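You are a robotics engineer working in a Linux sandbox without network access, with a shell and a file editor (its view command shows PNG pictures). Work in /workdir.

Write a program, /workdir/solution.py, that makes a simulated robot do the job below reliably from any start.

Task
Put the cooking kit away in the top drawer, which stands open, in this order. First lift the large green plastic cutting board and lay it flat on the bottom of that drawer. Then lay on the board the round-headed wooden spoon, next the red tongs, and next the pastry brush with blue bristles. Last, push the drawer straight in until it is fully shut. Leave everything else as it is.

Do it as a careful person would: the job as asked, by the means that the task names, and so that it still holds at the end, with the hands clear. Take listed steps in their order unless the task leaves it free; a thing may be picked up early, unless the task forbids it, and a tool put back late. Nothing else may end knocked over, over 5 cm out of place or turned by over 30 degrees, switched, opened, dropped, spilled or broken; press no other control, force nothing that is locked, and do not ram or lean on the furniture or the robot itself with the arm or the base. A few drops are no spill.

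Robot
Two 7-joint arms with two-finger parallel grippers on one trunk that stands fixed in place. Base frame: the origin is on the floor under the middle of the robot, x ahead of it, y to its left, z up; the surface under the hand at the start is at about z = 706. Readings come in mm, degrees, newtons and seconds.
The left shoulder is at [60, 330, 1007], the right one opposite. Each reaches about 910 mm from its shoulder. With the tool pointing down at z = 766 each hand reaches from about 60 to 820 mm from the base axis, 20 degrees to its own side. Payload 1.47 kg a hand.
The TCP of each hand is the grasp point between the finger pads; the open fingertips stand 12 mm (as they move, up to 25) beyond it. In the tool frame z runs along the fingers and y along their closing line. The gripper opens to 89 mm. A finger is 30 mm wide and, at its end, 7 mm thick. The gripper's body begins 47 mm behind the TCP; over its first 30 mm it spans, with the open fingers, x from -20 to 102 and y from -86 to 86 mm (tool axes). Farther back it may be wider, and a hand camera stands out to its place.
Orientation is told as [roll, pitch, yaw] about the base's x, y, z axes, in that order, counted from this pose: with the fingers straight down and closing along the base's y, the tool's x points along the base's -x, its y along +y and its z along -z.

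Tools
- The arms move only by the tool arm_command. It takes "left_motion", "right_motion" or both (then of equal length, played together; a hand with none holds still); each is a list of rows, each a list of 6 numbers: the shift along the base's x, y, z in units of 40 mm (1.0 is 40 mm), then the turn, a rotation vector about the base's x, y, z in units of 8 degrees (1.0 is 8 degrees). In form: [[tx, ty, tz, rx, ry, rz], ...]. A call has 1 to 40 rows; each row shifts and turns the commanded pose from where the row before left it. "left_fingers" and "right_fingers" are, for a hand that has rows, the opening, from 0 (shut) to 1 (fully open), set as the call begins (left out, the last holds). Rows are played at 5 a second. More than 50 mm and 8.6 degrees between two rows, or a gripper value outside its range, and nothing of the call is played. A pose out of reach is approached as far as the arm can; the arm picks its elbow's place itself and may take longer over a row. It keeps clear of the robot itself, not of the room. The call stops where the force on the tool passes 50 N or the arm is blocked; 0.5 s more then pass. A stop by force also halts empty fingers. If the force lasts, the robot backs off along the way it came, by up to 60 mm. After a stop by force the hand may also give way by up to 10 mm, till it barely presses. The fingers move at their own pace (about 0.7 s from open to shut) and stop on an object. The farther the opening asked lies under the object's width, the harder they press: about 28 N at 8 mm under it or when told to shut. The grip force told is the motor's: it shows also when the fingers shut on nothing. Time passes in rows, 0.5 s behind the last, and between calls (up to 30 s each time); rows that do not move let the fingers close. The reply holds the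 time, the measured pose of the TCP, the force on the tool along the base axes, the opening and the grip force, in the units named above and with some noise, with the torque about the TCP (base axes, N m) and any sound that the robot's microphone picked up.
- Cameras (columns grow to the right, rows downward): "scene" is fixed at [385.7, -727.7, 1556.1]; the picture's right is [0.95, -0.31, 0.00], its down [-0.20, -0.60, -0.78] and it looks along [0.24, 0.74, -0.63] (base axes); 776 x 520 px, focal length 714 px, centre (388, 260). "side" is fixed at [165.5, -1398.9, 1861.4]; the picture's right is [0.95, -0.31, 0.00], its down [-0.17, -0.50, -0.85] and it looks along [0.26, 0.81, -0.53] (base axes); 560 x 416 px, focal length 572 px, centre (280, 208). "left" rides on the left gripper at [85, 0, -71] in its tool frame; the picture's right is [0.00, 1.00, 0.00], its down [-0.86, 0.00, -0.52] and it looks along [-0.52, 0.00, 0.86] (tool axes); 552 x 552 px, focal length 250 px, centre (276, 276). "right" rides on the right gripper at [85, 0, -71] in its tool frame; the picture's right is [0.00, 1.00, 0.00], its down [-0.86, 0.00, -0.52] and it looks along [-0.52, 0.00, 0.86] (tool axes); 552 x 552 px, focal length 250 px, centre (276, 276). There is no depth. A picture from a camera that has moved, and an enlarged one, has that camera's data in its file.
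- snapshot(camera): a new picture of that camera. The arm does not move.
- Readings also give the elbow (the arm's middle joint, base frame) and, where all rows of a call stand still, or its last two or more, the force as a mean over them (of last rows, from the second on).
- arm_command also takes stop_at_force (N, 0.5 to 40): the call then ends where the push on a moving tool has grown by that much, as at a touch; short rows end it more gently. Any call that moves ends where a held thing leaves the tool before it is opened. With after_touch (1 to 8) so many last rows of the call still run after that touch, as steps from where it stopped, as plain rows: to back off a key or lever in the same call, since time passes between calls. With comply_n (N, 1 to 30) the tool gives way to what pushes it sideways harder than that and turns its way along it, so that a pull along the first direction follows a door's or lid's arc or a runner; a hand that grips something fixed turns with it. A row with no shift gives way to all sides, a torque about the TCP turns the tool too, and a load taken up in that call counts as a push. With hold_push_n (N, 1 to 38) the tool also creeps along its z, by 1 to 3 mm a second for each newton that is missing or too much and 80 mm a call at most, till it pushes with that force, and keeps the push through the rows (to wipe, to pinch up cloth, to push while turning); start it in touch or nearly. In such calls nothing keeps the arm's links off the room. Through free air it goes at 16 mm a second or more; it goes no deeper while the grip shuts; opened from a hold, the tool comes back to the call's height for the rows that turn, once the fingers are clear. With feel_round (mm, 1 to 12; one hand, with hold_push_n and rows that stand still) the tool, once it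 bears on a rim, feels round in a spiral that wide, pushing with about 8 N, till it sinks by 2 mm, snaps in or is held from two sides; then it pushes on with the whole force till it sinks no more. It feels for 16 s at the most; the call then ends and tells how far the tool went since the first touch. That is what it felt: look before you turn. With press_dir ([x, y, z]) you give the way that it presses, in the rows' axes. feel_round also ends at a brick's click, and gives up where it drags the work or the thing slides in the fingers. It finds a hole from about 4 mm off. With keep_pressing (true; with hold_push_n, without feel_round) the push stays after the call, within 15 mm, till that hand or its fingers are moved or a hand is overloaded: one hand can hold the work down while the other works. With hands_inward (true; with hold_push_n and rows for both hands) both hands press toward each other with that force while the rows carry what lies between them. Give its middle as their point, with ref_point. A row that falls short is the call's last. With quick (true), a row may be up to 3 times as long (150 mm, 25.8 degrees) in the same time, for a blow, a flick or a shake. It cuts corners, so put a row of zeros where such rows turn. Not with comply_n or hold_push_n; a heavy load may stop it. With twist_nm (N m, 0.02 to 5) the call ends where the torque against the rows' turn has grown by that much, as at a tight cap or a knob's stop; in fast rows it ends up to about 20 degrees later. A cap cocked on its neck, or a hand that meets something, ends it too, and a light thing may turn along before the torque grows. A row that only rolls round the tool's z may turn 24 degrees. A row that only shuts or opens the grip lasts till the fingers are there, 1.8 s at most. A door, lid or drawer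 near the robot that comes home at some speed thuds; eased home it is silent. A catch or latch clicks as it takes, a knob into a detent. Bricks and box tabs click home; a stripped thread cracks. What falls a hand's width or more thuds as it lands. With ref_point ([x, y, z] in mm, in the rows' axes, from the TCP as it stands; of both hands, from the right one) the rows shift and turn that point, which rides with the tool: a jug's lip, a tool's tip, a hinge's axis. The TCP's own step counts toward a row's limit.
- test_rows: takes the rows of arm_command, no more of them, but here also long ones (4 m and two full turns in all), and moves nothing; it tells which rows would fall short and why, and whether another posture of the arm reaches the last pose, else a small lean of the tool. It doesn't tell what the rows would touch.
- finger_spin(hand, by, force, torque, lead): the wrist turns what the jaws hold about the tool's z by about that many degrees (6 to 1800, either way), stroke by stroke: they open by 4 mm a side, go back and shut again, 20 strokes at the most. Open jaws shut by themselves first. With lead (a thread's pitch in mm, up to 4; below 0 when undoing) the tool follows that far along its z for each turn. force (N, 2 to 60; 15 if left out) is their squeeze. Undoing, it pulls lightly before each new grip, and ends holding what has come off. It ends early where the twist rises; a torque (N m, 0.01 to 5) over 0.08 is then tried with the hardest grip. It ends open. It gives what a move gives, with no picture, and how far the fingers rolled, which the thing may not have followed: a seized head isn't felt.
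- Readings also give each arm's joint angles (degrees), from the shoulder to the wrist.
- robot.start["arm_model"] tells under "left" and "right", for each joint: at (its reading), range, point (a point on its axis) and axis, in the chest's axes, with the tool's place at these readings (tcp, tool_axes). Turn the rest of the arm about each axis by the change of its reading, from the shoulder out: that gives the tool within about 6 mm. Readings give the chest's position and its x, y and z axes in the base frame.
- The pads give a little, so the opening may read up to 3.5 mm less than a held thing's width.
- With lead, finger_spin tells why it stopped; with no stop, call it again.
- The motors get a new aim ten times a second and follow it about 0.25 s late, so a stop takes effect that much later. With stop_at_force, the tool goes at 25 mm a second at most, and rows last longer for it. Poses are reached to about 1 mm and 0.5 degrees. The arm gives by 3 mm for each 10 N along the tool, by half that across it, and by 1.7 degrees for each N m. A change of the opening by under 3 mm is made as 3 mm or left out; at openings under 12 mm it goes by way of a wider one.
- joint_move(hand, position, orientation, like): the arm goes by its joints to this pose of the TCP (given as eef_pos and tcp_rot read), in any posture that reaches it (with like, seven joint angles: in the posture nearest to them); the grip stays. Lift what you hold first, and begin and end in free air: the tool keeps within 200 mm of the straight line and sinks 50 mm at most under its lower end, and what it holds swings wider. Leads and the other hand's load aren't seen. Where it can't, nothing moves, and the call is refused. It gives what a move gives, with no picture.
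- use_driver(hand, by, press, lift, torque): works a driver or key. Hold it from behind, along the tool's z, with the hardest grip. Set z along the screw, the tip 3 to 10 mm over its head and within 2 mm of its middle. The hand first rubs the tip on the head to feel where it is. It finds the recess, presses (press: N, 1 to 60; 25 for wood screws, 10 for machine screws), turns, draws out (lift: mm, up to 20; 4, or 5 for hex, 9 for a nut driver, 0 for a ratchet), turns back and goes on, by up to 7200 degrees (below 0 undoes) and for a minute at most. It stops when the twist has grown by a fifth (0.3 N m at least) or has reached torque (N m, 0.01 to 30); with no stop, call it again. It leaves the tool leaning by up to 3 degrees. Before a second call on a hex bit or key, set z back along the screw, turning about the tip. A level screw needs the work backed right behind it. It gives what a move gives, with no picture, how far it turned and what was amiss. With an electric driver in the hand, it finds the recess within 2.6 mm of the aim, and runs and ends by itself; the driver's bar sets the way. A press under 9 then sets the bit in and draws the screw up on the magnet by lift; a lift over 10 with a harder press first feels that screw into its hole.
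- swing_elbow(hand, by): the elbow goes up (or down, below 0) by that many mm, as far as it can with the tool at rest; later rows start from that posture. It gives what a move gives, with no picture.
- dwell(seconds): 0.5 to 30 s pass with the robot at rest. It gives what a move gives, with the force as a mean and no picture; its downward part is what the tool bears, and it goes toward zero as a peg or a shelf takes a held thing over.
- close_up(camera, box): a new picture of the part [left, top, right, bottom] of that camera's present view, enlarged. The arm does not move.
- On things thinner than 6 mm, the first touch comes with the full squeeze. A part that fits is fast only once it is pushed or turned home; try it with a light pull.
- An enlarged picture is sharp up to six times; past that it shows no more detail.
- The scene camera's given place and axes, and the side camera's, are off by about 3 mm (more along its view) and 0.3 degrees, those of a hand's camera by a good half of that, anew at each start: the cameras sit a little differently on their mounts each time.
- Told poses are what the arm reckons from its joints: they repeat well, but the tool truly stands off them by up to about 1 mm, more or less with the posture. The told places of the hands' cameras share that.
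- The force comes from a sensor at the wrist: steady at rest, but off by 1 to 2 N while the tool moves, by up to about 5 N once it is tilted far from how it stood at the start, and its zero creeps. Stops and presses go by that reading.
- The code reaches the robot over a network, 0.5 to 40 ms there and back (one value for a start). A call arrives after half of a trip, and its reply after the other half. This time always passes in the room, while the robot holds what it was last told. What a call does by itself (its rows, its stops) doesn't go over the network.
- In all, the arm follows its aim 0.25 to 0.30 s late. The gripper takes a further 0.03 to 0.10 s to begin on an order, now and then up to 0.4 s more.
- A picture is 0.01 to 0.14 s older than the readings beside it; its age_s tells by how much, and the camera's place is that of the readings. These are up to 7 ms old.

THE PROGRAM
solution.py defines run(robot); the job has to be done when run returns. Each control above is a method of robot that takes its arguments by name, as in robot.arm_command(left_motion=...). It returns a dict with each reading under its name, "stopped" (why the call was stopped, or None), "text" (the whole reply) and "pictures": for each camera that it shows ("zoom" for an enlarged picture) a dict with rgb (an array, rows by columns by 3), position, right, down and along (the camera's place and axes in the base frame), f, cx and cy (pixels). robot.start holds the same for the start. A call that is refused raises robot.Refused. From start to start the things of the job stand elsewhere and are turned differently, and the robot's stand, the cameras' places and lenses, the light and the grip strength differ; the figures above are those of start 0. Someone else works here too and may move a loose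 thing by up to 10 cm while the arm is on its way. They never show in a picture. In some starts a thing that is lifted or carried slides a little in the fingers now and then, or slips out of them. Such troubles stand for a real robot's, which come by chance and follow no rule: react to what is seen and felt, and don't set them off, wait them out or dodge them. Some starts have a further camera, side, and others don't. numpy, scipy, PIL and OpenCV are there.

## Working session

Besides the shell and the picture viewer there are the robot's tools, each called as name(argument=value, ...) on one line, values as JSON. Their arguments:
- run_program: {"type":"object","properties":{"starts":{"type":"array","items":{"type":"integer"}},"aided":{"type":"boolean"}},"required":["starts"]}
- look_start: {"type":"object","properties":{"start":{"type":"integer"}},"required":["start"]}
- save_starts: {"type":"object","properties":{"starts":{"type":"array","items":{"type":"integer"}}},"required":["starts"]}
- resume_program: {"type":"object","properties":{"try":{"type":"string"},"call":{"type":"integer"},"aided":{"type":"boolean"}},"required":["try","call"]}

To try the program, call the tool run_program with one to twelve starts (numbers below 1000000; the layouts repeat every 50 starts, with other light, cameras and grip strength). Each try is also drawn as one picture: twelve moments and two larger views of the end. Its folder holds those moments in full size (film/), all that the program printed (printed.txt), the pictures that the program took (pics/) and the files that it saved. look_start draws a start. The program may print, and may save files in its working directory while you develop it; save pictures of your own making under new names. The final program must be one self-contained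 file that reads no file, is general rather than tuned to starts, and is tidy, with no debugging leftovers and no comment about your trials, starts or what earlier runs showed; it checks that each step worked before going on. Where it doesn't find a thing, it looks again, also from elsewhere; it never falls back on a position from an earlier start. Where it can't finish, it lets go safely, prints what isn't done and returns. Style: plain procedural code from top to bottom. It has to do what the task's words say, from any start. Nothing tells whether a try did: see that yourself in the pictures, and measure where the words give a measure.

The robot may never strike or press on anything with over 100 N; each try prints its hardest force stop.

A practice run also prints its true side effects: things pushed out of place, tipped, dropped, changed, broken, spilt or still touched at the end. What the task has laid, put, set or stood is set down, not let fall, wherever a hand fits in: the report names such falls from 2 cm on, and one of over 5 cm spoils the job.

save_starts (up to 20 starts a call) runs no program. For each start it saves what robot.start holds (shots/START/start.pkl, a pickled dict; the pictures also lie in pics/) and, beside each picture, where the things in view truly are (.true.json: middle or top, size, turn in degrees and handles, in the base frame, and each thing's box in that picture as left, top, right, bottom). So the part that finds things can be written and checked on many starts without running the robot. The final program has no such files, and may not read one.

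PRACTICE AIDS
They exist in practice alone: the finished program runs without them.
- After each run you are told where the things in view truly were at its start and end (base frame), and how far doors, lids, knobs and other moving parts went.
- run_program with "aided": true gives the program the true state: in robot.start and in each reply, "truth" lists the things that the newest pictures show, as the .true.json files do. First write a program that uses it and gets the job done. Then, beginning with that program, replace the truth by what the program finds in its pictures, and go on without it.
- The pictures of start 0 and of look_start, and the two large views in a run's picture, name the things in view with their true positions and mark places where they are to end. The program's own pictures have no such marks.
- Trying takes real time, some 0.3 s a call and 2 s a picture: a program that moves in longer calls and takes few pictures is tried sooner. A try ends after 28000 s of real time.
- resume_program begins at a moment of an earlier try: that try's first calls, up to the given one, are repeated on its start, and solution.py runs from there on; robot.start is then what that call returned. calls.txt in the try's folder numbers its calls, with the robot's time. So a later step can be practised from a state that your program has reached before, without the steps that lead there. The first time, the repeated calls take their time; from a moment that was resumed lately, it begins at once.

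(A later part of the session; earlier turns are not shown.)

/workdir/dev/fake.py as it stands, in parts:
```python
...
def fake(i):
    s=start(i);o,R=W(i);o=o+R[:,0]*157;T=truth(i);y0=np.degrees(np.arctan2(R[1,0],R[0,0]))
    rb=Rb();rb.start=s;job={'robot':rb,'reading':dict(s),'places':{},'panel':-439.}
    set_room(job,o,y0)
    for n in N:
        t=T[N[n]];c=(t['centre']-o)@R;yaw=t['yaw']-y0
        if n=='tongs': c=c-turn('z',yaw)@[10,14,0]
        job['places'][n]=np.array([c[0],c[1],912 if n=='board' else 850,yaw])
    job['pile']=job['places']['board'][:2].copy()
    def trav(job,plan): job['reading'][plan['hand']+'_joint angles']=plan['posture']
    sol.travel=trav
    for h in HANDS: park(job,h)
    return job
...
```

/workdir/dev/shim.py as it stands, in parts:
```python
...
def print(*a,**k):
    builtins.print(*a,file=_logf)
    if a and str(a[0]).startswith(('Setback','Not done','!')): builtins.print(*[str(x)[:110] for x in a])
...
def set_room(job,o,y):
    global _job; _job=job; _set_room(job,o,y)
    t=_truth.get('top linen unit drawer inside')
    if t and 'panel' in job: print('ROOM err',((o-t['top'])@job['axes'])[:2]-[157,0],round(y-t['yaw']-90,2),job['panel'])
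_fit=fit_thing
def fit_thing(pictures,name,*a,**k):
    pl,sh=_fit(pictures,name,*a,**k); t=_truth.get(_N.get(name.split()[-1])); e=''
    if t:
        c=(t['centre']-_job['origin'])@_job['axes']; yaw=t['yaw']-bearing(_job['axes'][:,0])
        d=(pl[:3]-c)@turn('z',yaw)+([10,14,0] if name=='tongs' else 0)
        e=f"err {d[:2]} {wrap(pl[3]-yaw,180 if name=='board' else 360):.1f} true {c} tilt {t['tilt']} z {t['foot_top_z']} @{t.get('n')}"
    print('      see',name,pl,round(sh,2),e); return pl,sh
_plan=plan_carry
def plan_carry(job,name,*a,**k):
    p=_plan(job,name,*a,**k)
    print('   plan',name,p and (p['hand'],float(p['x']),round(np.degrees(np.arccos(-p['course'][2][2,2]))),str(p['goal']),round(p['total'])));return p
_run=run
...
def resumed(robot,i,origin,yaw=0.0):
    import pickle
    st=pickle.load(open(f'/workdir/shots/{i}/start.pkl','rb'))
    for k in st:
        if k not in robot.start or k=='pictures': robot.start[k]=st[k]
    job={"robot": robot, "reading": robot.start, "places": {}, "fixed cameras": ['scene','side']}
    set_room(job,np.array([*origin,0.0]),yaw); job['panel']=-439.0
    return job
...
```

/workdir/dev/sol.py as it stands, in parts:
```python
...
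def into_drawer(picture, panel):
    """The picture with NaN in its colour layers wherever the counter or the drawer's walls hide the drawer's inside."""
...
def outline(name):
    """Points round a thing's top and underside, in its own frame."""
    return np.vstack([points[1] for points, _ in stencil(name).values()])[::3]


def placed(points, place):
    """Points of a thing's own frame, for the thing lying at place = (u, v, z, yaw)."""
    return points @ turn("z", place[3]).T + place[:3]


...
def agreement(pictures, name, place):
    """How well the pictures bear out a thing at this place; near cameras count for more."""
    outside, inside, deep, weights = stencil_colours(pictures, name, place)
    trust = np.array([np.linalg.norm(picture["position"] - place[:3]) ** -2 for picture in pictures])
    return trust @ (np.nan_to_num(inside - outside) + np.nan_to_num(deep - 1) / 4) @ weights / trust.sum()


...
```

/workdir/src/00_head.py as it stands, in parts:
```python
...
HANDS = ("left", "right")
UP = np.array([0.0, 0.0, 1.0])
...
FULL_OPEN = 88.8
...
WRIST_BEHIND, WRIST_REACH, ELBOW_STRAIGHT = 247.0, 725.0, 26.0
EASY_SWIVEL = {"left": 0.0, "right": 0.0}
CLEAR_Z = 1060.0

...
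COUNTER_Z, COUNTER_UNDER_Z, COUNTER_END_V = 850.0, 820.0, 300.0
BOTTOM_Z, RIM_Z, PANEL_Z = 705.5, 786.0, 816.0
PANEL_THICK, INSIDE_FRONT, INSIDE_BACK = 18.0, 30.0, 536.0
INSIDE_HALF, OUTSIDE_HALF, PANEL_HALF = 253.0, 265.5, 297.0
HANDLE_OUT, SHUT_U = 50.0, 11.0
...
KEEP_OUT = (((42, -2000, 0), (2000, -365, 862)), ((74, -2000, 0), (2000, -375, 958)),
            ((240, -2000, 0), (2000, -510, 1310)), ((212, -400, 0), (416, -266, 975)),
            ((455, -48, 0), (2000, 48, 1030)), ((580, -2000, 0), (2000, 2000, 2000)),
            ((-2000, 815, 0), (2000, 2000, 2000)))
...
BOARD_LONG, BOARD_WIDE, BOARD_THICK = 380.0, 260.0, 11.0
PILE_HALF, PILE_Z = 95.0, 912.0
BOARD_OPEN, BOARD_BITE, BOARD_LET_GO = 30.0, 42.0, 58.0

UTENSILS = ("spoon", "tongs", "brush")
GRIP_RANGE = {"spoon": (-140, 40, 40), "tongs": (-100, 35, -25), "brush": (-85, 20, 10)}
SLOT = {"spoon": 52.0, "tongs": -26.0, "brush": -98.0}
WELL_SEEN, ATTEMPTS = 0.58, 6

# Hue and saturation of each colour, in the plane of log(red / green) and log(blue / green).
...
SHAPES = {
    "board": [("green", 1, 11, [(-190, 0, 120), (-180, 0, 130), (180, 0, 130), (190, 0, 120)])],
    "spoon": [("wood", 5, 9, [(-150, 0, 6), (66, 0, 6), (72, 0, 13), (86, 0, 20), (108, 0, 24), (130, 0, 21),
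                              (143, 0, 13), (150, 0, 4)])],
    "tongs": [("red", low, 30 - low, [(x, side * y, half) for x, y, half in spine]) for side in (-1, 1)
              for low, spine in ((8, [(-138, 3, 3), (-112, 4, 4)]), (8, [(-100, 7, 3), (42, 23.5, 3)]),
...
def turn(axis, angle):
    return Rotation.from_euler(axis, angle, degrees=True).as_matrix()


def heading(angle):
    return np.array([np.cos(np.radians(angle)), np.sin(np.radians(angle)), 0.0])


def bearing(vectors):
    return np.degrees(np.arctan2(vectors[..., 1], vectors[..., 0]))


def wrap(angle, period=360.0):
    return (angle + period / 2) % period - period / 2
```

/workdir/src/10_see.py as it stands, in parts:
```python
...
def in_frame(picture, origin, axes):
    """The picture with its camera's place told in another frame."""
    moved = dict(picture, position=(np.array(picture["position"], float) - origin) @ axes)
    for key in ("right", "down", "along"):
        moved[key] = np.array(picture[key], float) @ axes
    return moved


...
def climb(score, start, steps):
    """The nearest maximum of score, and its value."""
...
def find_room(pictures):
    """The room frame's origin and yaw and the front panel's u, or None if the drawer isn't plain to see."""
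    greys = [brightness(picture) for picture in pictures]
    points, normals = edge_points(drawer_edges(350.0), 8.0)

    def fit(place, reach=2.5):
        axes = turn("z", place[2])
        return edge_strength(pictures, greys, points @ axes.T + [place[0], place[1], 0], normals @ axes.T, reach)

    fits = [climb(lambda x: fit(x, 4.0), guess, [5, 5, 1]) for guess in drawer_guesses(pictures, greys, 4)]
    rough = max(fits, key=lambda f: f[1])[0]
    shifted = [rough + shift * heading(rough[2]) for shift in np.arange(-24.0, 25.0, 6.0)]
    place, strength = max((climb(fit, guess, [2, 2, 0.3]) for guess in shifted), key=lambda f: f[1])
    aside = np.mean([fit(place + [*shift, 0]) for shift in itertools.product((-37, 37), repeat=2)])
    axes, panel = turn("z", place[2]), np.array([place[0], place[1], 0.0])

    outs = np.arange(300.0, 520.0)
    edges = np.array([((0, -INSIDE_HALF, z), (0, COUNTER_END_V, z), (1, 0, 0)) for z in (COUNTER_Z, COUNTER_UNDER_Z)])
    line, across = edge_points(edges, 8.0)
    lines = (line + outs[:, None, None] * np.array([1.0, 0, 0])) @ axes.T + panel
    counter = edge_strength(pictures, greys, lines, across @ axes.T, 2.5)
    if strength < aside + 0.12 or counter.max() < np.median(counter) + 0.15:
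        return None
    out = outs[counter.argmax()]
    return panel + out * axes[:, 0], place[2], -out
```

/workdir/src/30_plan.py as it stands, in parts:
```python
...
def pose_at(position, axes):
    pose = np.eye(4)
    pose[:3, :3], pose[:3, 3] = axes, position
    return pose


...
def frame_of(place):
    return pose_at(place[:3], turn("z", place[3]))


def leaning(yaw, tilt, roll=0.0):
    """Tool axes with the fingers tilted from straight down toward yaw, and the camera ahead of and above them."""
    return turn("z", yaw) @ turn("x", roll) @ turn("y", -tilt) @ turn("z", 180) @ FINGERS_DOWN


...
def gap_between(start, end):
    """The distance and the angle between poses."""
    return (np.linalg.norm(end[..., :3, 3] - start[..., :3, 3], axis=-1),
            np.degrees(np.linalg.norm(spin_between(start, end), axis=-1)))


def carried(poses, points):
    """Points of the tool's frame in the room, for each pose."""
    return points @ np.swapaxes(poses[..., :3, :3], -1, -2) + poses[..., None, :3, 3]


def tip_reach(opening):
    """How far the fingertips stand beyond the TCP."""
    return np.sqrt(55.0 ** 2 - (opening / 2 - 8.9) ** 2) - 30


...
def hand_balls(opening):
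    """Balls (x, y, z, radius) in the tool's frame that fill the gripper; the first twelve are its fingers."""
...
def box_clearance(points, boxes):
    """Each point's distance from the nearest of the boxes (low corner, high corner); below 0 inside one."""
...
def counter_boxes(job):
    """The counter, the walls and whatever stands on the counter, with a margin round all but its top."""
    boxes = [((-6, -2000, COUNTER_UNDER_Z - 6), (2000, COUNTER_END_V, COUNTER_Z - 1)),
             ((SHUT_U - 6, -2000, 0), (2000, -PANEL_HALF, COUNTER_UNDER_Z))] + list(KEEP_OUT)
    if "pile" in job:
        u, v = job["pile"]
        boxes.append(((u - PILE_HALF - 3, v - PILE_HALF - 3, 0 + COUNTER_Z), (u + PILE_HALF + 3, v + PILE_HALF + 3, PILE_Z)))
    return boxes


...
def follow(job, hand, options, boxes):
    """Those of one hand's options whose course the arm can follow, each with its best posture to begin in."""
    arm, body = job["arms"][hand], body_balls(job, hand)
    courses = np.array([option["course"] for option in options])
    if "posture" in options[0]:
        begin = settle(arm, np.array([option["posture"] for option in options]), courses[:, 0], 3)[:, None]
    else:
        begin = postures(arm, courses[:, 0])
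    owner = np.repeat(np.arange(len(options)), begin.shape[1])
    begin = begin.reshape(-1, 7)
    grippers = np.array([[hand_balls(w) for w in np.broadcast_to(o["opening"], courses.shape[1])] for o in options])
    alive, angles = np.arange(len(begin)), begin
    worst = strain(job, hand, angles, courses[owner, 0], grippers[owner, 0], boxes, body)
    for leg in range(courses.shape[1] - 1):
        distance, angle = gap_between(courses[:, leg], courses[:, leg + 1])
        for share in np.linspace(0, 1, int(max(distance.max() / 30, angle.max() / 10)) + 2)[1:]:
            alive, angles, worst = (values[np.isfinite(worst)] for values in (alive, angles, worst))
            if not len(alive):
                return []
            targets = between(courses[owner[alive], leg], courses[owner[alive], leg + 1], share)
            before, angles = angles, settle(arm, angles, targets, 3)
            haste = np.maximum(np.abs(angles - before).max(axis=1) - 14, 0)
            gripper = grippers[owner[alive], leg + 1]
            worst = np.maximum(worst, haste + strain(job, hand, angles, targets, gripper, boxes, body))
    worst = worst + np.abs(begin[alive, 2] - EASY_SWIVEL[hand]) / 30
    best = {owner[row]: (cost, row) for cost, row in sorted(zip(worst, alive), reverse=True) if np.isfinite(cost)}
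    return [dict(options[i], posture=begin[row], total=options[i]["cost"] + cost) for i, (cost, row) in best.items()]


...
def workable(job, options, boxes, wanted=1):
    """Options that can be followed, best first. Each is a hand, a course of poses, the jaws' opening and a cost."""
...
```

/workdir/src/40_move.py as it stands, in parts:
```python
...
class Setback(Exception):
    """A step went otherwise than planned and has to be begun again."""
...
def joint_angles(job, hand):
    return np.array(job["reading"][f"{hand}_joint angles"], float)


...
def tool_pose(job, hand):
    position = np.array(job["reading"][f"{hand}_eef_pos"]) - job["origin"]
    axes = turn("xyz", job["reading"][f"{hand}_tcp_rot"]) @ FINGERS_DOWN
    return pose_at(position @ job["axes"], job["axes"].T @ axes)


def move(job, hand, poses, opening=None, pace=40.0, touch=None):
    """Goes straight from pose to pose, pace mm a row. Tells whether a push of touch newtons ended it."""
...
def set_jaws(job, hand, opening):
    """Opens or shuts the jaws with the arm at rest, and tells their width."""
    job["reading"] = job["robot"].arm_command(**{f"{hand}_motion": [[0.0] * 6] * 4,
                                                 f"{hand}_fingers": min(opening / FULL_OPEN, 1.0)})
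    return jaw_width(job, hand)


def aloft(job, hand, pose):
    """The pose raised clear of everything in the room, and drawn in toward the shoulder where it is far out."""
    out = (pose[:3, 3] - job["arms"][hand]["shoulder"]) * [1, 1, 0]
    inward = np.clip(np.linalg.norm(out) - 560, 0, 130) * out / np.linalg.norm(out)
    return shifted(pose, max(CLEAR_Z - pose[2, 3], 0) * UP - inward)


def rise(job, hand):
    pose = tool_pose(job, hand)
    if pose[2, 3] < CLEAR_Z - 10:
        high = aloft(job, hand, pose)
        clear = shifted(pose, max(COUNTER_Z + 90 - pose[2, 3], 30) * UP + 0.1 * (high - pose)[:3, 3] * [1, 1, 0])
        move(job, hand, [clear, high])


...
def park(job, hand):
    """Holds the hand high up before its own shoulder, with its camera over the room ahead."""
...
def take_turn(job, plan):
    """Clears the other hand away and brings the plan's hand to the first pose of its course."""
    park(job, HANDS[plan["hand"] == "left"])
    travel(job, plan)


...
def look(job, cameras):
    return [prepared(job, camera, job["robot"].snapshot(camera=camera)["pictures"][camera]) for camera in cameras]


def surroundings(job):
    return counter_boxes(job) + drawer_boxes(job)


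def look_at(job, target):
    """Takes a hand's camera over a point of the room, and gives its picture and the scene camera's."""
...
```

```bash
cd /workdir && cp -r src dev/src_v1 && python3 - <<'EOF'
import re
def sub(f,a,b):
    s=open(f).read(); assert s.count(a)==1,(f,a,s.count(a)); open(f,'w').write(s.replace(a,b))
sub('src/00_head.py','EASY_SWIVEL = {"left": 0.0, "right": 0.0}\n','')
sub('src/30_plan.py','begin[alive, 2] - EASY_SWIVEL[hand]','begin[alive, 2]')
sub('src/30_plan.py','0 + COUNTER_Z','COUNTER_Z')
sub('src/00_head.py','''UTENSILS = ("spoon", "tongs", "brush")
GRIP_RANGE = {"spoon": (-140, 40, 40), "tongs": (-100, 35, -25), "brush": (-85, 20, 10)}
SLOT = {"spoon": 52.0, "tongs": -26.0, "brush": -98.0}
WELL_SEEN, ATTEMPTS = 0.58, 6
''','''# For each utensil: from where to where along it the jaws can take it and where best, and its line across the board.
UTENSILS = ("spoon", "tongs", "brush")
GRIP_RANGE = {"spoon": (-140, 135, 40), "tongs": (-130, 125, -25), "brush": (-95, 85, 10)}
SLOT = {"spoon": 52.0, "tongs": -26.0, "brush": -98.0}

# The share of its outline by which each thing counts as seen.
WELL_SEEN = {"board": 0.4, "spoon": 0.56, "tongs": 0.5, "brush": 0.56}

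STEPS = {"room": "find the drawer", "board": "lay the board in the drawer", "spoon": "lay the spoon on the board",
         "tongs": "lay the tongs on the board", "brush": "lay the brush on the board",
         "check": "see that all lies in its place", "drawer": "shut the drawer"}
ATTEMPTS = 12
''')
sub('src/10_see.py','''    rough = max(fits, key=lambda f: f[1])[0]
    shifted = [rough + shift * heading(rough[2]) for shift in np.arange(-24.0, 25.0, 6.0)]
    place, strength = max((climb(fit, guess, [2, 2, 0.3]) for guess in shifted), key=lambda f: f[1])
''','''    place = max(fits, key=lambda f: f[1])[0]
    for way in (0, 90):
        guesses = [place + shift * heading(place[2] + way) for shift in np.arange(-24.0, 25.0, 6.0)]
        place, strength = max((climb(fit, guess, [2, 2, 0.3]) for guess in guesses), key=lambda f: f[1])
''')
sub('src/40_move.py','''    pose = tool_pose(job, hand)
    if pose[2, 3] < CLEAR_Z - 10:
        high = aloft(job, hand, pose)
        clear = shifted(pose, max(COUNTER_Z + 90 - pose[2, 3], 30) * UP + 0.1 * (high - pose)[:3, 3] * [1, 1, 0])
        move(job, hand, [clear, high])
''','''    """Backs a low hand out along its fingers and takes it up into free air."""
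    pose = tool_pose(job, hand)
    if pose[2, 3] < CLEAR_Z - 10:
        back = shifted(pose, -60 * pose[:3, 2])
        move(job, hand, [back], pace=15)
        move(job, hand, [shifted(back, max(COUNTER_Z + 90 - back[2, 3], 0) * UP), aloft(job, hand, back)])


def let_go(job):
    """Takes a load that is still in the jaws back along its course to where it lay, and frees both hands."""
    if "load" in job:
        hand, course, opening = job.pop("load")
        try:
            if set_jaws(job, hand, 0) > 5:
                passed = gap_between(np.array(course), tool_pose(job, hand))[0].argmin()
                move(job, hand, course[max(passed - 1, 0)::-1], pace=12)
        finally:
            set_jaws(job, hand, opening)
    for hand in HANDS:
        rise(job, hand)
''')
EOF
cat > src/50_steps.py <<'EOF'


# ---------------------------------------------------------------- keeping track of things

def find_drawer(job):
    """Sets the room frame by the open drawer, looking from ever more places till it is plain to see."""
    robot = job["robot"]
    pictures = [robot.start["pictures"][camera] for camera in (*HANDS, "scene")]
    for hand in HANDS:
        park(job, hand)
    for swing in (0, 35, -35):
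        for hand in HANDS if swing else ():
            move(job, hand, [pose_at(tool_pose(job, hand)[:3, 3], leaning(swing, 35))])
        pictures += [robot.snapshot(camera=camera)["pictures"][camera] for camera in (*HANDS, "scene")]
        room = find_room([in_frame(picture, np.zeros(3), np.eye(3)) for picture in pictures])
        if room:
            origin, yaw, job["panel"] = room
            set_room(job, origin, yaw)
            return True
    raise Setback("the open drawer isn't plain to see")


def sightings(job, pictures, names):
    """The places of those of the named things that the pictures show well."""
    inside = [into_drawer(picture, job["panel"]) for picture in pictures]
    drawer = (job["panel"] + INSIDE_FRONT, -INSIDE_HALF), (40, INSIDE_HALF)
    for_board = [(pictures, PILE_Z, (0, -200), (420, COUNTER_END_V)), (inside, BOTTOM_Z, *drawer)]
    for_rest = [(pictures, COUNTER_Z, (-20, -420), (550, COUNTER_END_V)), (inside, BOTTOM_Z + BOARD_THICK, *drawer)]
    if "pile" in job:
        for_rest.append((pictures, PILE_Z, job["pile"] - PILE_HALF, job["pile"] + PILE_HALF))
    fits = {name: fit_thing(name, for_board if name == "board" else for_rest, job["places"].get(name)) for name in names}
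    return {name: place for name, (place, share) in fits.items() if share > WELL_SEEN[name]}


def survey(job, pictures):
    """Notes the place of each thing that the pictures show well, and gives those."""
    seen = sightings(job, pictures, SHAPES)
    job["places"].update(seen)
    return seen


def find(job, name):
    """A thing's present place: by the fixed cameras, else by a hand's, taken over one spot after another."""
    spots = [job["places"][name][:3]] if name in job["places"] else []
    spots += [(150, -120, COUNTER_Z), (-170, 0, BOTTOM_Z), (330, -60, COUNTER_Z), (150, 150, COUNTER_Z)]
    if name in survey(job, look(job, job["fixed cameras"])):
        return job["places"][name]
    for spot in spots:
        if name in survey(job, look_at(job, np.array(spot, float))):
            return job["places"][name]
    raise Setback(f"the {name} is nowhere to be seen")


def confirm(job, name, place, hand):
    """Looks once more with the jaws at a thing, and gives up this grip if the thing is plainly elsewhere."""
    pictures = look(job, [hand, *job["fixed cameras"]])
    seen = sightings(job, pictures, [name]).get(name, place)
    if np.linalg.norm(seen[:3] - place[:3]) > 20 and agreement(pictures, name, seen) > agreement(pictures, name, place):
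        job["places"][name] = seen
        raise Setback(f"the {name} has moved")


def other_utensils(job, name):
    """Points round the utensils, but for the named one, where they were last seen."""
    others = [placed(outline(other), place) for other, place in job["places"].items() if other not in ("board", name)]
    return np.vstack([np.empty((0, 3))] + others)


def hand_room(pose, opening, points):
    """How far the gripper stays from these points."""
    balls = hand_balls(opening)
    return (cdist(points, carried(pose, balls[:, :3])) - balls[:, 3]).min(initial=np.inf)


def in_place(job, name):
    """Whether the board, as last seen, lies in the drawer, or a utensil on the board."""
    points = placed(outline(name), job["places"][name])
    if name == "board":
        return points[:, 2].max() < RIM_Z and np.abs(points[:, 1]).max() < INSIDE_HALF + 8
    on_board = carried(np.linalg.inv(frame_of(job["places"]["board"])), points)
    return bool((np.abs(on_board) < [BOARD_LONG / 2 + 10, BOARD_WIDE / 2 + 10, 50]).all())


# ---------------------------------------------------------------- the board

def board_option(job, hand, side, along, end_u, end_v):
    """A course that takes the board by its near edge and leaves that edge at end_u, end_v on the drawer's bottom."""
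    place = job["places"]["board"]
    facing = wrap(place[3] + 90, 180)
    ahead, left = heading(facing), heading(facing + 90)
    edge = place[:3] - BOARD_WIDE / 2 * ahead + along * left + (BOARD_THICK / 2 - 2) * UP

    def level(yaw, pitch):
        return leaning(yaw, 90 - pitch) @ turn("z", 90 * side)

    def by_far_edge(u, v, z, pitch):
        axes = level(0, pitch)
        return pose_at([u, v + along, z] - (BOARD_WIDE - BOARD_BITE) * axes[:, 2], axes)

    def by_lower_tip(u, z, pitch):
        axes = level(0, pitch)
        upward = np.cross(axes[:, 2], [0, 1, 0])
        tip = np.array([u, end_v + along, z])
        return pose_at(tip - tip_reach(BOARD_LET_GO) * axes[:, 2] + (BOARD_LET_GO / 2 + 7) * upward, axes)

    ready, nip = (pose_at(edge + by * ahead + rise * UP, level(facing, 4)) for by, rise in ((-60, 4), (2, 0)))
    course = [aloft(job, hand, pose_at(edge - 110 * ahead, level(facing, 30))), ready, nip,
              pose_at(edge + 2 * ahead + 40 * UP, level(facing, 1)),
              by_far_edge(170, (2 * edge[1] + end_v) / 3 - along * 2 / 3, PILE_Z + 35, 6),
              by_far_edge(60, (edge[1] + 2 * end_v) / 3 - along / 3, PILE_Z + 15, 16),
              by_far_edge(end_u + 190, end_v, COUNTER_Z + 35, 30),
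              by_far_edge(end_u + 192, end_v, BOTTOM_Z + 45, 40), by_far_edge(end_u + 192, end_v, BOTTOM_Z - 15, 40),
              by_lower_tip(end_u, BOTTOM_Z + 12, 40), by_lower_tip(end_u, BOTTOM_Z + 4, 62),
              by_lower_tip(end_u - 12, BOTTOM_Z + 60, 62)]
    course.append(aloft(job, hand, course[-1]))
    room = min(hand_room(pose, BOARD_OPEN, other_utensils(job, "board")) for pose in (ready, nip))
    return {"hand": hand, "course": course, "opening": [BOARD_OPEN] * 3 + [BOARD_THICK] * 6 + [BOARD_LET_GO] * 4,
            "cost": abs(along) + abs(end_u + 262) + abs(end_v) / 4 + 6 * max(12 - room, 0)}


def plan_board(job):
    choices = itertools.product(HANDS, (1, -1), (0, -15, 15, -30, 30), (-262, -250, -238), (0, -35, 35))
    plans = workable(job, [board_option(job, *choice) for choice in choices], surroundings(job))
    if not plans:
        raise Setback("neither arm can take the board where it lies")
    return plans[0]


def close_on_board(job, hand, pose):
    job["load"] = hand, [pose], BOARD_OPEN
    move(job, hand, [pose], opening=0, pace=2)
    if abs(set_jaws(job, hand, 0) - BOARD_THICK) > 5:
        raise Setback("the fingers didn't close on the board")


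def grip_board(job, hand, nip):
    """Nips the little that overhangs the pile, draws the board out by it, and grips it again deeply."""
    place, ahead = job["places"]["board"], heading(bearing(nip[:3, 2]))
    flat = pose_at(nip[:3, 3], Rotation.from_rotvec(-3 * np.cross(UP, ahead), degrees=True).as_matrix() @ nip[:3, :3])
    draw = np.clip((job["pile"] - place[:2]) @ ahead[:2] - BOARD_BITE + 2, 2 - BOARD_BITE, 0) * ahead
    if move(job, hand, [nip], pace=8, touch=5):
        raise Setback("the fingers met something before the board's edge")
    close_on_board(job, hand, shifted(flat, UP))
    move(job, hand, [shifted(flat, draw + 2 * UP)], pace=7)
    del job["load"]
    move(job, hand, [shifted(nip, draw - UP)], opening=BOARD_OPEN, pace=1)
    deeper = draw + (BOARD_BITE - 2) * ahead
    move(job, hand, [shifted(nip, deeper - UP)], pace=8, touch=6)
    close_on_board(job, hand, shifted(flat, deeper))
    confirm(job, "board", place + [*draw, 0], hand)


def release_board(job, hand, low, tipped):
    """With the board's far edge on the bottom, lets its near edge down on the lower finger and slips that out."""
    pose = tool_pose(job, hand)
    back, upward = -pose[:3, 2], np.cross(pose[:3, 2], [0, 1, 0])
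    del job["load"]
    move(job, hand, [shifted(pose, 5 * upward)], opening=22, pace=1.5)
    move(job, hand, [shifted(pose, 22 * upward + 20 * back)], opening=BOARD_LET_GO, pace=6)
    move(job, hand, [low], pace=9)
    move(job, hand, [tipped], pace=10)


def stow_board(job):
    place = find(job, "board")
    job.setdefault("pile", place[:2])
    if "board" not in survey(job, look_at(job, place[:3] - [60, 0, 0])):
        raise Setback("the board isn't where it seemed to be")
    if in_place(job, "board"):
        return True
    plan = plan_board(job)
    hand = plan["hand"]
    _, ready, nip, lifted, *way, touch, low, tipped, out, high = plan["course"]
    take_turn(job, plan)
    move(job, hand, [ready], opening=BOARD_OPEN, pace=25)
    grip_board(job, hand, nip)
    job["load"] = hand, [tool_pose(job, hand), lifted, *way, touch], BOARD_OPEN
    move(job, hand, [lifted], pace=7)
    move(job, hand, way, pace=18)
    move(job, hand, [touch], pace=5, touch=2.5)
    release_board(job, hand, low, tipped)
    move(job, hand, [out, high], pace=25)
    return "board" in survey(job, look_at(job, out[:3, 3] * [1, 1, 0] + [100, 0, BOTTOM_Z])) and in_place(job, "board")
EOF
cat > src/60_utensils.py <<'EOF'


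# ---------------------------------------------------------------- the utensils

def jaw_opening(name, x):
    """The opening that lets the fingers down on both sides of a utensil at this point of its length."""
    points = outline(name)
    return min(round(2 * np.abs(points[np.abs(points[:, 0] - x) < 22, 1]).max(initial=0)) + 20, FULL_OPEN)


def grip_options(job, name, hands):
    """Ways to take a utensil from above: the hand leans along it, and the fingertips just clear what it lies on."""
    place, (first, last, best) = job["places"][name], GRIP_RANGE[name]
    others, options = other_utensils(job, name), []
    for x, hand, end, tilt in itertools.product(range(first, last + 1, 15), hands, (0, 180), (0, 15, 30, 40, 50, 60)):
        axes, opening = leaning(place[3] + end, tilt), jaw_opening(name, x)
        spot = placed(np.array([x, 0, 1.5]), place)
        grip = pose_at(spot - axes @ [-15 if tilt else 0, 0, tip_reach(12)], axes)
        hover = shifted(grip, 75 * UP - tilt / 3 * heading(place[3] + end))
        tried = sum(np.linalg.norm(spot - missed) < 20 for missed in job["missed"])
        cost = abs(x - best) / 4 + abs(tilt - 15) / 5 + 6 * max(7 - hand_room(grip, opening, others), 0) + 20 * tried
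        options.append({"hand": hand, "course": [aloft(job, hand, hover), hover, grip], "opening": opening,
                        "cost": cost, "spot": spot})
    return options


def best_goals(job, name, goals, boxes, count):
    """The cheapest of the goals (place, cost) at which the utensil lies free of the boxes and the other utensils."""
    others, free = other_utensils(job, name), []
    for place, cost in sorted(goals, key=lambda goal: goal[1]):
        points = placed(outline(name), place)
        if len(free) < count and min(cdist(points, others).min(initial=np.inf), box_clearance(points, boxes).min()) > 12:
            free.append((place, cost))
    return free


def slots(job, name):
    """Free places on the board, as near as may be to the line that is meant for this utensil."""
    board = job["places"]["board"]
    facing, (length, width, _) = wrap(board[3] + 90, 180), np.abs(outline(name)).max(axis=0)
    goals = []
    for off, along, end in itertools.product(range(-156, 157, 12), range(-75, 76, 25), (-90, 90)):
        across = SLOT[name] + off
        if abs(across) + width < BOARD_WIDE / 2 - 5 and abs(along) + length < BOARD_LONG / 2 - 10:
            middle = board[:3] + across * heading(facing) + along * heading(facing + 90) + BOARD_THICK * UP
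            if middle[0] + width < -25:
                goals.append((np.array([*middle, facing + end]), abs(off) + abs(along) / 5))
    return best_goals(job, name, goals, KEEP_OUT, 18)


def stages(job, name, hand):
    """Free places on the counter that are nearer to this hand's shoulder than the utensil is now."""
    place, shoulder = job["places"][name], job["arms"][hand]["shoulder"]
    goals = []
    for u, v, swing in itertools.product(range(70, 330, 30), range(-240, 200, 30), (0, -15, 15, -35, 35, -60, 60, -90, 90)):
        stage = np.array([u, v, COUNTER_Z, place[3] + swing])
        gain = np.linalg.norm(place[:2] - shoulder[:2]) - np.linalg.norm(stage[:2] - shoulder[:2])
        if gain > 40 and placed(outline(name), stage)[:, 0].min() > -40:
            askew = abs(wrap(stage[3] - bearing(stage[:3] - shoulder), 180))
            goals.append((stage, (askew + abs(swing) / 3) / 5 - min(gain, 200) / 5))
    return best_goals(job, name, goals, counter_boxes(job)[1:], 12)


def way_to(job, name, goal):
    """The places that a utensil passes on the lowest way to the goal that clears everything; None if none does."""
    start, boxes, others = job["places"][name], surroundings(job), other_utensils(job, name)
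    goal = np.array([*goal[:3], start[3] + wrap(goal[3] - start[3])])
    shares = np.linspace(0, 1, 4)[:, None]
    for lift in (15, 42, 80):
        lifted, above = (np.array([u, v, max(start[2], goal[2]) + lift, yaw]) for u, v, _, yaw in (start, goal))
        way = [lifted, *(lifted + (above - lifted) * (1 + 3 * shares) / 4)]
        if goal[2] < RIM_Z < start[2]:
            past_edge = start[0] - placed(outline(name), start)[:, 0].max() - 25
            gate, above = np.array([past_edge, np.clip(start[1], -130, 130), *lifted[2:]]), goal + [0, 0, 42, 0]
            way = [lifted, *(gate + (above - gate) * shares ** [2, 1, 0.6, 1])]
        points = np.array([placed(outline(name), place) for leg in zip(way, way[1:]) for place in np.linspace(*leg, 12)])
        room = np.minimum(box_clearance(points, boxes).min(axis=1), [cdist(p, others).min(initial=np.inf) - 8 for p in points])
        if room.min() > min(room[0] - 2, 6):
            return way + [goal]
    return None


def carry_options(job, name, grips, goals):
    """Each grip's course, carried on along the way to each goal that has one."""
    ways = [(way, cost) for goal, cost in goals if (way := way_to(job, name, goal))]
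    others, options = other_utensils(job, name), []
    for grip, (way, cost) in itertools.product(grips, ways):
        hold = np.linalg.inv(frame_of(job["places"][name])) @ grip["course"][2]
        laden = [frame_of(place) @ hold for place in way]
        cost += grip["total"] + way[0][2] / 5 + 6 * max(7 - hand_room(laden[-1], grip["opening"], others), 0)
        options.append(dict(grip, course=grip["course"] + laden + [shifted(laden[-1], 90 * UP)], cost=cost, goal=way[-1]))
    return options


def plan_carry(job, name, hand=None):
    """The best way to lay a utensil on the board, else nearer by; with a hand given, from where that hand stands."""
    options = grip_options(job, name, [hand] if hand else HANDS)
    for option in options if hand else ():
        option["course"][0], option["posture"] = tool_pose(job, hand), joint_angles(job, hand)
        distance, angle = gap_between(*option["course"][:2])
        option["cost"] += min(distance / 5 + angle, 25)
    boxes = surroundings(job)
    grips = workable(job, options, boxes, wanted=24)[:24]
    if not hand:
        grips = [{key: value for key, value in grip.items() if key != "posture"} for grip in grips]
    plans = workable(job, carry_options(job, name, grips, slots(job, name)), boxes)
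    for own in HANDS if not plans else ():
        own_grips = [grip for grip in grips if grip["hand"] == own]
        plans += workable(job, carry_options(job, name, own_grips, stages(job, name, own)), boxes) if own_grips else []
    return min(plans, key=lambda plan: plan["total"], default=None)


def hover_over(job, name, plan):
    """Goes over the utensil and looks, till the plan made from that look begins right where the hand is."""
    hand = plan["hand"]
    take_turn(job, plan)
    for _ in range(4):
        move(job, hand, [plan["course"][1]], opening=FULL_OPEN)
        if name not in survey(job, look(job, [hand, "scene"])):
            job["missed"].append(plan["spot"])
            raise Setback(f"the {name} isn't where it was")
        plan = plan_carry(job, name, hand)
        if not plan:
            break
        if gap_between(*plan["course"][:2])[0] < 25:
            return plan
    raise Setback(f"the {name} can't be taken from here")


def take(job, name, plan):
    """Feels with the fingertips for what the utensil lies on, and shuts the jaws just over that."""
    hand, (_, hover, grip, *_) = plan["hand"], plan["course"]
    job["missed"].append(plan["spot"])
    growth = (tip_reach(12) - tip_reach(plan["opening"])) * -grip[2, 2]
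    move(job, hand, [hover, shifted(grip, 35 * UP)], opening=plan["opening"], pace=15)
    move(job, hand, [shifted(grip, 6 * UP)], pace=6, touch=5) or move(job, hand, [shifted(grip, -18 * UP)], pace=2, touch=4)
    depth = (tool_pose(job, hand) - grip)[2, 3] + growth
    if depth > 2.5:
        raise Setback(f"the fingers met something above the {name}")
    move(job, hand, [shifted(grip, (depth + 0.7) * UP)], pace=2)
    confirm(job, name, job["places"][name], hand)
    if set_jaws(job, hand, 0) < 5:
        raise Setback(f"the fingers missed the {name}")
    job["missed"].clear()


def carry(job, name, plan):
    """Takes the utensil along its way, sets it down by touch, and leaves the open hand over it."""
    hand, (lifted, *way, down, away) = plan["hand"], plan["course"][3:]
    job["load"] = hand, [tool_pose(job, hand), lifted, *way, down], plan["opening"]
    move(job, hand, [lifted], pace=8)
    move(job, hand, way + [shifted(down, 14 * UP)], pace=25)
    move(job, hand, [shifted(down, -4 * UP)], pace=3, touch=4)
    growth = (tip_reach(plan["opening"]) - tip_reach(12)) * -down[2, 2]
    set_jaws(job, hand, plan["opening"])
    del job["load"]
    job["places"][name] = plan["goal"]
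    move(job, hand, [shifted(down, 35 * UP)], pace=12)
    move(job, hand, [away])
    set_jaws(job, hand, FULL_OPEN)


def stow_utensil(job, name):
    find(job, name)
    plan = plan_carry(job, name)
    if not plan:
        raise Setback(f"neither arm can reach the {name}")
    plan = hover_over(job, name, plan)
    take(job, name, plan)
    carry(job, name, plan)
    if name not in survey(job, look(job, [plan["hand"], "scene"])):
        find(job, name)
    return in_place(job, name)
EOF
sed -i '/growth = (tip_reach(plan\["opening"\]) - tip_reach(12))/d' src/60_utensils.py
cat > src/70_run.py <<'EOF'


# ---------------------------------------------------------------- the drawer

def check_drawer(job):
    """Looks into the drawer once more, and takes back the steps from the first whose thing has left its place."""
    seen = survey(job, look_at(job, job["places"]["board"][:3]))
    for name in SHAPES:
        if name not in seen:
            find(job, name)
        if not in_place(job, name):
            del job["done"][job["done"].index(name):]
            raise Setback(f"the {name} has left its place")
    return True


def shut_option(job, hand, v, yaw, first_tilt):
    """A course on which the shut fingers' tips push the front panel straight in."""
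    def by_tip(u, z, tilt):
        axes = leaning(yaw, tilt)
        return pose_at([u, v, z] - axes @ [15, 0, tip_reach(0)], axes)

    start, z = job["panel"] - 25, PANEL_Z - 26
    course = [by_tip(start, CLEAR_Z, first_tilt), by_tip(start, z, first_tilt), by_tip(min(start + 60, -40), z, first_tilt),
              by_tip(-40, z, 52), by_tip(SHUT_U + 18, z, 52), by_tip(-60, z, 52), by_tip(-130, CLEAR_Z, 45)]
    return {"hand": hand, "course": course, "opening": 0, "cost": abs(v) / 10 + abs(yaw) / 3 + abs(first_tilt - 15) / 5}


def plan_shut(job):
    choices = itertools.product(HANDS, (0, -60, 60, -130, 130), (0, -20, 20, -40, 40), (15, 0, 30))
    plans = workable(job, [shut_option(job, *choice) for choice in choices], [counter_boxes(job)[0], *KEEP_OUT])
    if not plans:
        raise Setback("neither arm can push the drawer")
    return plans[0]


def shut_drawer(job):
    plan = plan_shut(job)
    hand, (_, before, begun, near, home, back, high) = plan["hand"], plan["course"]
    take_turn(job, plan)
    move(job, hand, [shifted(before, 45 * UP)], opening=0)
    if move(job, hand, [before], pace=6, touch=5):
        job["panel"] -= 25
        raise Setback("the fingers met the drawer's top")
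    stopped = move(job, hand, [begun, near], pace=6, touch=20) or move(job, hand, [home], pace=3, touch=10)
    job["panel"] = carried(tool_pose(job, hand), np.array([[15, 0, tip_reach(0)]]))[0, 0]
    if not stopped or job["panel"] < SHUT_U - 12:
        raise Setback("the drawer didn't come home")
    move(job, hand, [back], pace=15)
    move(job, hand, [high])
    return True


# ---------------------------------------------------------------- the job

def do_step(job, step):
    """Tries a step once, and tells whether it was then seen or felt to be done."""
    if step in UTENSILS:
        return stow_utensil(job, step)
    return {"room": find_drawer, "board": stow_board, "check": check_drawer, "drawer": shut_drawer}[step](job)


def run(robot):
    job = {"robot": robot, "reading": robot.start, "places": {}, "missed": [], "done": [],
           "fixed cameras": [camera for camera in robot.start["pictures"] if camera not in HANDS]}
    set_room(job, np.zeros(3), 0.0)
    attempts = dict.fromkeys(STEPS, 0)
    while (left := list(STEPS)[len(job["done"]):]) and attempts[left[0]] < ATTEMPTS:
        attempts[left[0]] += 1
        try:
            let_go(job)
            if do_step(job, left[0]):
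                job["done"].append(left[0])
                print(f"Done: {STEPS[left[0]]}.")
        except (Setback, robot.Refused) as setback:
            print(f"Setback: {setback}.")
    if left:
        print("Not done: " + "; ".join(STEPS[step] for step in left) + ".")
    try:
        let_go(job)
        for hand in HANDS:
            park(job, hand)
    except (Setback, robot.Refused) as setback:
        print(f"The hands may not be clear: {setback}.")
EOF
python3 - <<'EOF'
s=open('/workdir/dev/shim.py').read()
s=s.replace("def fit_thing(pictures,name,*a,**k):\n    pl,sh=_fit(pictures,name,*a,**k)","def fit_thing(name,*a,**k):\n    pl,sh=_fit(name,*a,**k)")
s=s.replace("p=_plan(job,name,*a,**k)\n    print('   plan',name,p and (p['hand'],float(p['x']),","import time;t0=time.time();p=_plan(job,name,*a,**k)\n    print('   plan',name,round(time.time()-t0,1),p and (p['hand'],round((p['spot']-job['places'][name][:3])@heading(job['places'][name][3])),")
s=s.replace('"places": {},','"places": {}, "missed": [], "done": [],')
open('/workdir/dev/shim.py','w').write(s)
s=open('/workdir/dev/fake.py').read()
s=s.replace("'places':{},","'places':{},'missed':[],'done':[],")
open('/workdir/dev/fake.py','w').write(s)
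EOF
cat > dev/t_plan.py <<'EOF'
from fake import *
for i in map(int,sys.argv[1:]):
    job=fake(i);t=time.time();out=f'{i} '
    try: p=plan_board(job); out+=f"board {p['hand'][0]} {p['total']:.0f} ({time.time()-t:.0f}s)"
    except Setback: out+='BOARD NONE'
    job['places']['board']=np.array([-124,0,705.5,90.])
    for n in UTENSILS:
        for k in range(4):
            t=time.time();p=plan_carry(job,n);pl=job['places'][n]
            if not p: out+=f' | {n} NONE';break
            out+=f" | {n[:2]} {p['hand'][0]} x{(p['spot']-pl[:3])@heading(pl[3]):.0f} t{np.degrees(np.arccos(-p['course'][2][2,2])):.0f} l{p['course'][3][2,3]-p['course'][2][2,3]:.0f} {p['goal'][[0,1,3]].round().astype(int)} c{p['total']:.0f} ({time.time()-t:.0f}s)"
            job['places'][n]=p['goal']
            if p['goal'][2]<800: break
        else: out+=' LOOP'
        if job['places'][n][2]>800: job['places'][n]=slots(job,n)[0][0]
    try: p=plan_shut(job); out+=f" | shut {p['hand'][0]} {p['total']:.0f}"
    except Setback: out+=' SHUT NONE'
    print(out,flush=True)
EOF
./mk && cd dev && (OMP_NUM_THREADS=1 python3 t_plan.py $(seq 0 2 39) > /tmp/a & OMP_NUM_THREADS=1 python3 t_plan.py $(seq 1 2 39) > /tmp/b; wait; sort -n /tmp/a /tmp/b)
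```

```text
1232 solution.py
0 board r 23 (1s) | sp r x40 t30 l15 [-72   0 270] c192 (1s) | to r x-25 t15 l15 [-150    0   90] c174 (1s) | br r x10 t15 l15 [-222    0  270] c174 (1s) | shut l 0
1 board l 23 (1s) | spoon NONE | to r x-25 t30 l15 [-150    0  -90] c177 (1s) | br r x10 t30 l15 [-222    0   90] c178 (1s) | shut r 0
2 board l 23 (1s) | sp r x40 t30 l15 [-72   0 -90] c193 (1s) | to r x20 t40 l15 [-150    0 -270] c190 (1s) | br r x10 t15 l15 [-222    0   90] c173 (1s) | shut r 0
3 board l 23 (1s) | sp r x25 t30 l15 [-72   0  90] c197 (1s) | to r x-25 t15 l15 [-150    0  -90] c173 (1s) | br r x10 t15 l15 [-222    0  -90] c174 (2s) | shut r 0
4 board l 56 (1s) | sp l x40 t60 l15 [-72   0  90] c202 (1s) | to l x-25 t30 l15 [-150    0   90] c176 (1s) | br r x10 t30 l15 [-222    0  -90] c178 (1s) | shut r 9
5 board r 23 (1s) | sp r x40 t30 l15 [-72   0 -90] c192 (1s) | to r x-25 t30 l15 [-150    0  -90] c179 (1s) | br r x10 t30 l15 [-222    0   90] c177 (1s) | shut r 0
6 board l 23 (1s) | sp r x40 t30 l15 [ -72    0 -270] c192 (1s) | to r x-25 t15 l15 [-150    0   90] c174 (1s) | br r x-5 t15 l15 [-222    0   90] c177 (1s) | shut l 0
7 board l 23 (1s) | sp r x40 t40 l15 [-72   0 -90] c196 (1s) | to r x-25 t30 l15 [-150    0  -90] c184 (1s) | br r x-5 t15 l15 [-222    0   90] c177 (1s) | shut l 0
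8 board r 23 (1s) | sp r x40 t50 l15 [-72   0  90] c201 (1s) | to r x-25 t15 l15 [-150    0   90] c174 (2s) | br r x10 t15 l15 [-222    0  -90] c173 (1s) | shut l 0
9 board l 23 (1s) | sp r x40 t15 l15 [-72   0 270] c187 (1s) | to r x-25 t15 l15 [-150    0   90] c174 (2s) | br r x-5 t15 l15 [-222    0   90] c177 (1s) | shut l 0
10 board l 25 (1s) | sp l x55 t15 l15 [ -72    0 -270] c189 (1s) | to l x20 t50 l15 [-150    0  270] c195 (1s) | br r x10 t15 l15 [-222    0   90] c174 (1s) | shut r 0
11 board r 23 (1s) | sp r x-5 t40 l15 [-72   0  90] c212 (1s) | to r x-25 t15 l15 [-150    0   90] c173 (1s) | br r x10 t30 l15 [-222    0   90] c176 (1s) | shut r 0
12 board l 23 (1s) | sp r x25 t60 l15 [-72  25 -90] c237 (1s) | to r x-25 t15 l15 [-150    0   90] c174 (1s) | br r x-20 t15 l15 [-222    0   90] c181 (1s) | shut l 9
13 board l 23 (1s) | spoon NONE | to r x-25 t30 l15 [-150    0   90] c177 (1s) | br r x10 t15 l15 [-222    0   90] c174 (1s) | shut l 9
14 board r 23 (2s) | sp r x-95 t15 l15 [-72   0  90] c219 (1s) | to r x-25 t30 l15 [-150    0   90] c180 (1s) | br r x-5 t15 l15 [-222    0   90] c177 (1s) | shut l 0
15 board l 23 (1s) | sp r x40 t30 l15 [ -72    0 -270] c192 (2s) | to r x50 t40 l15 [-150    0   90] c198 (1s) | br r x-35 t40 l15 [-222    0  -90] c190 (2s) | shut l 0
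16 board l 23 (1s) | spoon NONE | to r x65 t40 l15 [-150    0  270] c208 (1s) | br r x-5 t15 l15 [-222    0  -90] c178 (2s) | shut r 0
17 board r 23 (1s) | sp r x40 t60 l15 [-72   0 -90] c205 (1s) | to r x-25 t30 l15 [-150    0  -90] c179 (1s) | br r x10 t15 l15 [-222    0  -90] c179 (1s) | shut r 0
18 board r 23 (1s) | spoon NONE | to r x-25 t30 l15 [-150    0  -90] c177 (2s) | br r x-5 t15 l15 [-222    0   90] c177 (1s) | shut l 0
19 board l 23 (2s) | spoon NONE | to r x-25 t30 l15 [-150    0  -90] c178 (1s) | br r x-5 t15 l15 [-222    0   90] c177 (1s) | shut l 0
20 board r 23 (1s) | sp r x40 t30 l42 [-72   0  90] c197 (1s) | to r x35 t40 l15 [-150    0  270] c212 (1s) | br r x10 t30 l15 [-222    0  270] c176 (1s) | shut r 0
21 board r 23 (1s) | sp r x40 t30 l15 [ -72    0 -270] c192 (2s) | to r x-25 t15 l15 [-150    0  -90] c174 (1s) | br r x25 t15 l15 [-222    0  -90] c177 (2s) | shut l 0
22 board r 23 (1s) | spoon NONE | to r x-25 t15 l15 [-150    0   90] c173 (1s) | br r x-5 t15 l15 [-222    0   90] c177 (1s) | shut l 0
23 board r 23 (1s) | sp r x40 t30 l15 [-72   0 270] c192 (1s) | to r x-25 t40 l15 [-150    0  270] c179 (1s) | br r x10 t30 l15 [-222    0   90] c176 (2s) | shut r 0
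24 board r 23 (1s) | sp r x40 t40 l15 [-72   0 270] c205 (1s) | to r x-25 t15 l15 [-150    0   90] c174 (1s) | br r x10 t15 l15 [-222    0  -90] c173 (1s) | shut l 0
25 board l 25 (1s) | sp l x25 t50 l15 [-72   0  90] c206 (1s) | to l x-25 t40 l15 [-150    0   90] c178 (2s) | br r x10 t15 l15 [-222    0  -90] c181 (2s) | shut r 0
26 board r 23 (1s) | sp r x10 t40 l15 [-72   0  90] c210 (2s) | to r x-25 t30 l15 [-150    0  -90] c179 (1s) | br r x10 t30 l15 [-222    0   90] c176 (1s) | shut r 0
27 board r 23 (1s) | sp r x40 t40 l15 [-72   0 -90] c200 (1s) | to r x-25 t15 l15 [-150    0   90] c174 (1s) | br r x10 t30 l15 [-222    0 -270] c177 (1s) | shut l 0
28 board r 23 (1s) | sp r x-140 t30 l15 [-72   0  90] c242 (1s) | to r x-115 t40 l15 [-150   25   90] c213 (1s) | br r x10 t15 l15 [-222    0   90] c173 (2s) | shut l 0
29 board r 23 (1s) | sp r x40 t40 l15 [-72   0 -90] c198 (1s) | to r x-25 t15 l15 [-150    0   90] c174 (1s) | br r x-5 t15 l15 [-222    0   90] c177 (1s) | shut l 0
30 board r 23 (1s) | sp r x40 t30 l15 [-72   0  90] c192 (1s) | to r x-115 t50 l15 [ 100 -120   27] c169 (1s) | to r x-25 t15 l15 [-150    0   90] c173 (1s) | br r x10 t15 l15 [-222    0   90] c173 (1s) | shut r 0
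31 board r 23 (1s) | sp r x40 t30 l15 [ -72    0 -270] c192 (1s) | to r x-25 t15 l15 [-150    0   90] c174 (1s) | br r x-5 t15 l15 [-222    0   90] c177 (1s) | shut l 0
32 board r 23 (1s) | sp r x40 t30 l15 [ -72    0 -270] c192 (1s) | to r x-25 t15 l15 [-150    0  -90] c173 (1s) | br r x-5 t15 l15 [-222    0   90] c177 (1s) | shut l 0
33 board r 23 (1s) | sp r x-5 t40 l15 [-72   0  90] c209 (1s) | to r x-25 t15 l15 [-150    0   90] c173 (1s) | br r x10 t15 l15 [-222    0  270] c173 (1s) | shut r 0
34 board l 23 (1s) | sp r x55 t40 l15 [-72   0 -90] c210 (2s) | to r x-40 t30 l15 [-150    0   90] c183 (1s) | br r x10 t30 l15 [-222    0   90] c177 (1s) | shut r 0
35 board r 23 (2s) | sp r x40 t40 l15 [-72   0 -90] c200 (1s) | tongs NONE | br r x10 t15 l15 [-222    0  -90] c173 (2s) | shut l 0
36 board l 25 (1s) | sp l x55 t15 l15 [-72   0 270] c191 (1s) | to l x-25 t50 l15 [-150    0  270] c180 (1s) | br r x10 t15 l15 [-222    0 -270] c182 (1s) | shut r 0
37 board r 23 (1s) | sp r x40 t30 l15 [-72   0 -90] c192 (1s) | to r x-25 t30 l15 [-150    0  -90] c179 (1s) | br r x10 t30 l15 [-222    0   90] c177 (2s) | shut r 0
38 board r 23 (1s) | spoon NONE | to r x-25 t30 l15 [-150    0   90] c178 (1s) | br r x10 t15 l15 [-222    0   90] c173 (1s) | shut r 0
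39 board r 23 (1s) | sp l x40 t40 l15 [-72   0  90] c201 (1s) | to r x-25 t30 l15 [-150    0   90] c177 (1s) | br r x-5 t40 l15 [-222    0  -90] c182 (1s) | shut r 0
```

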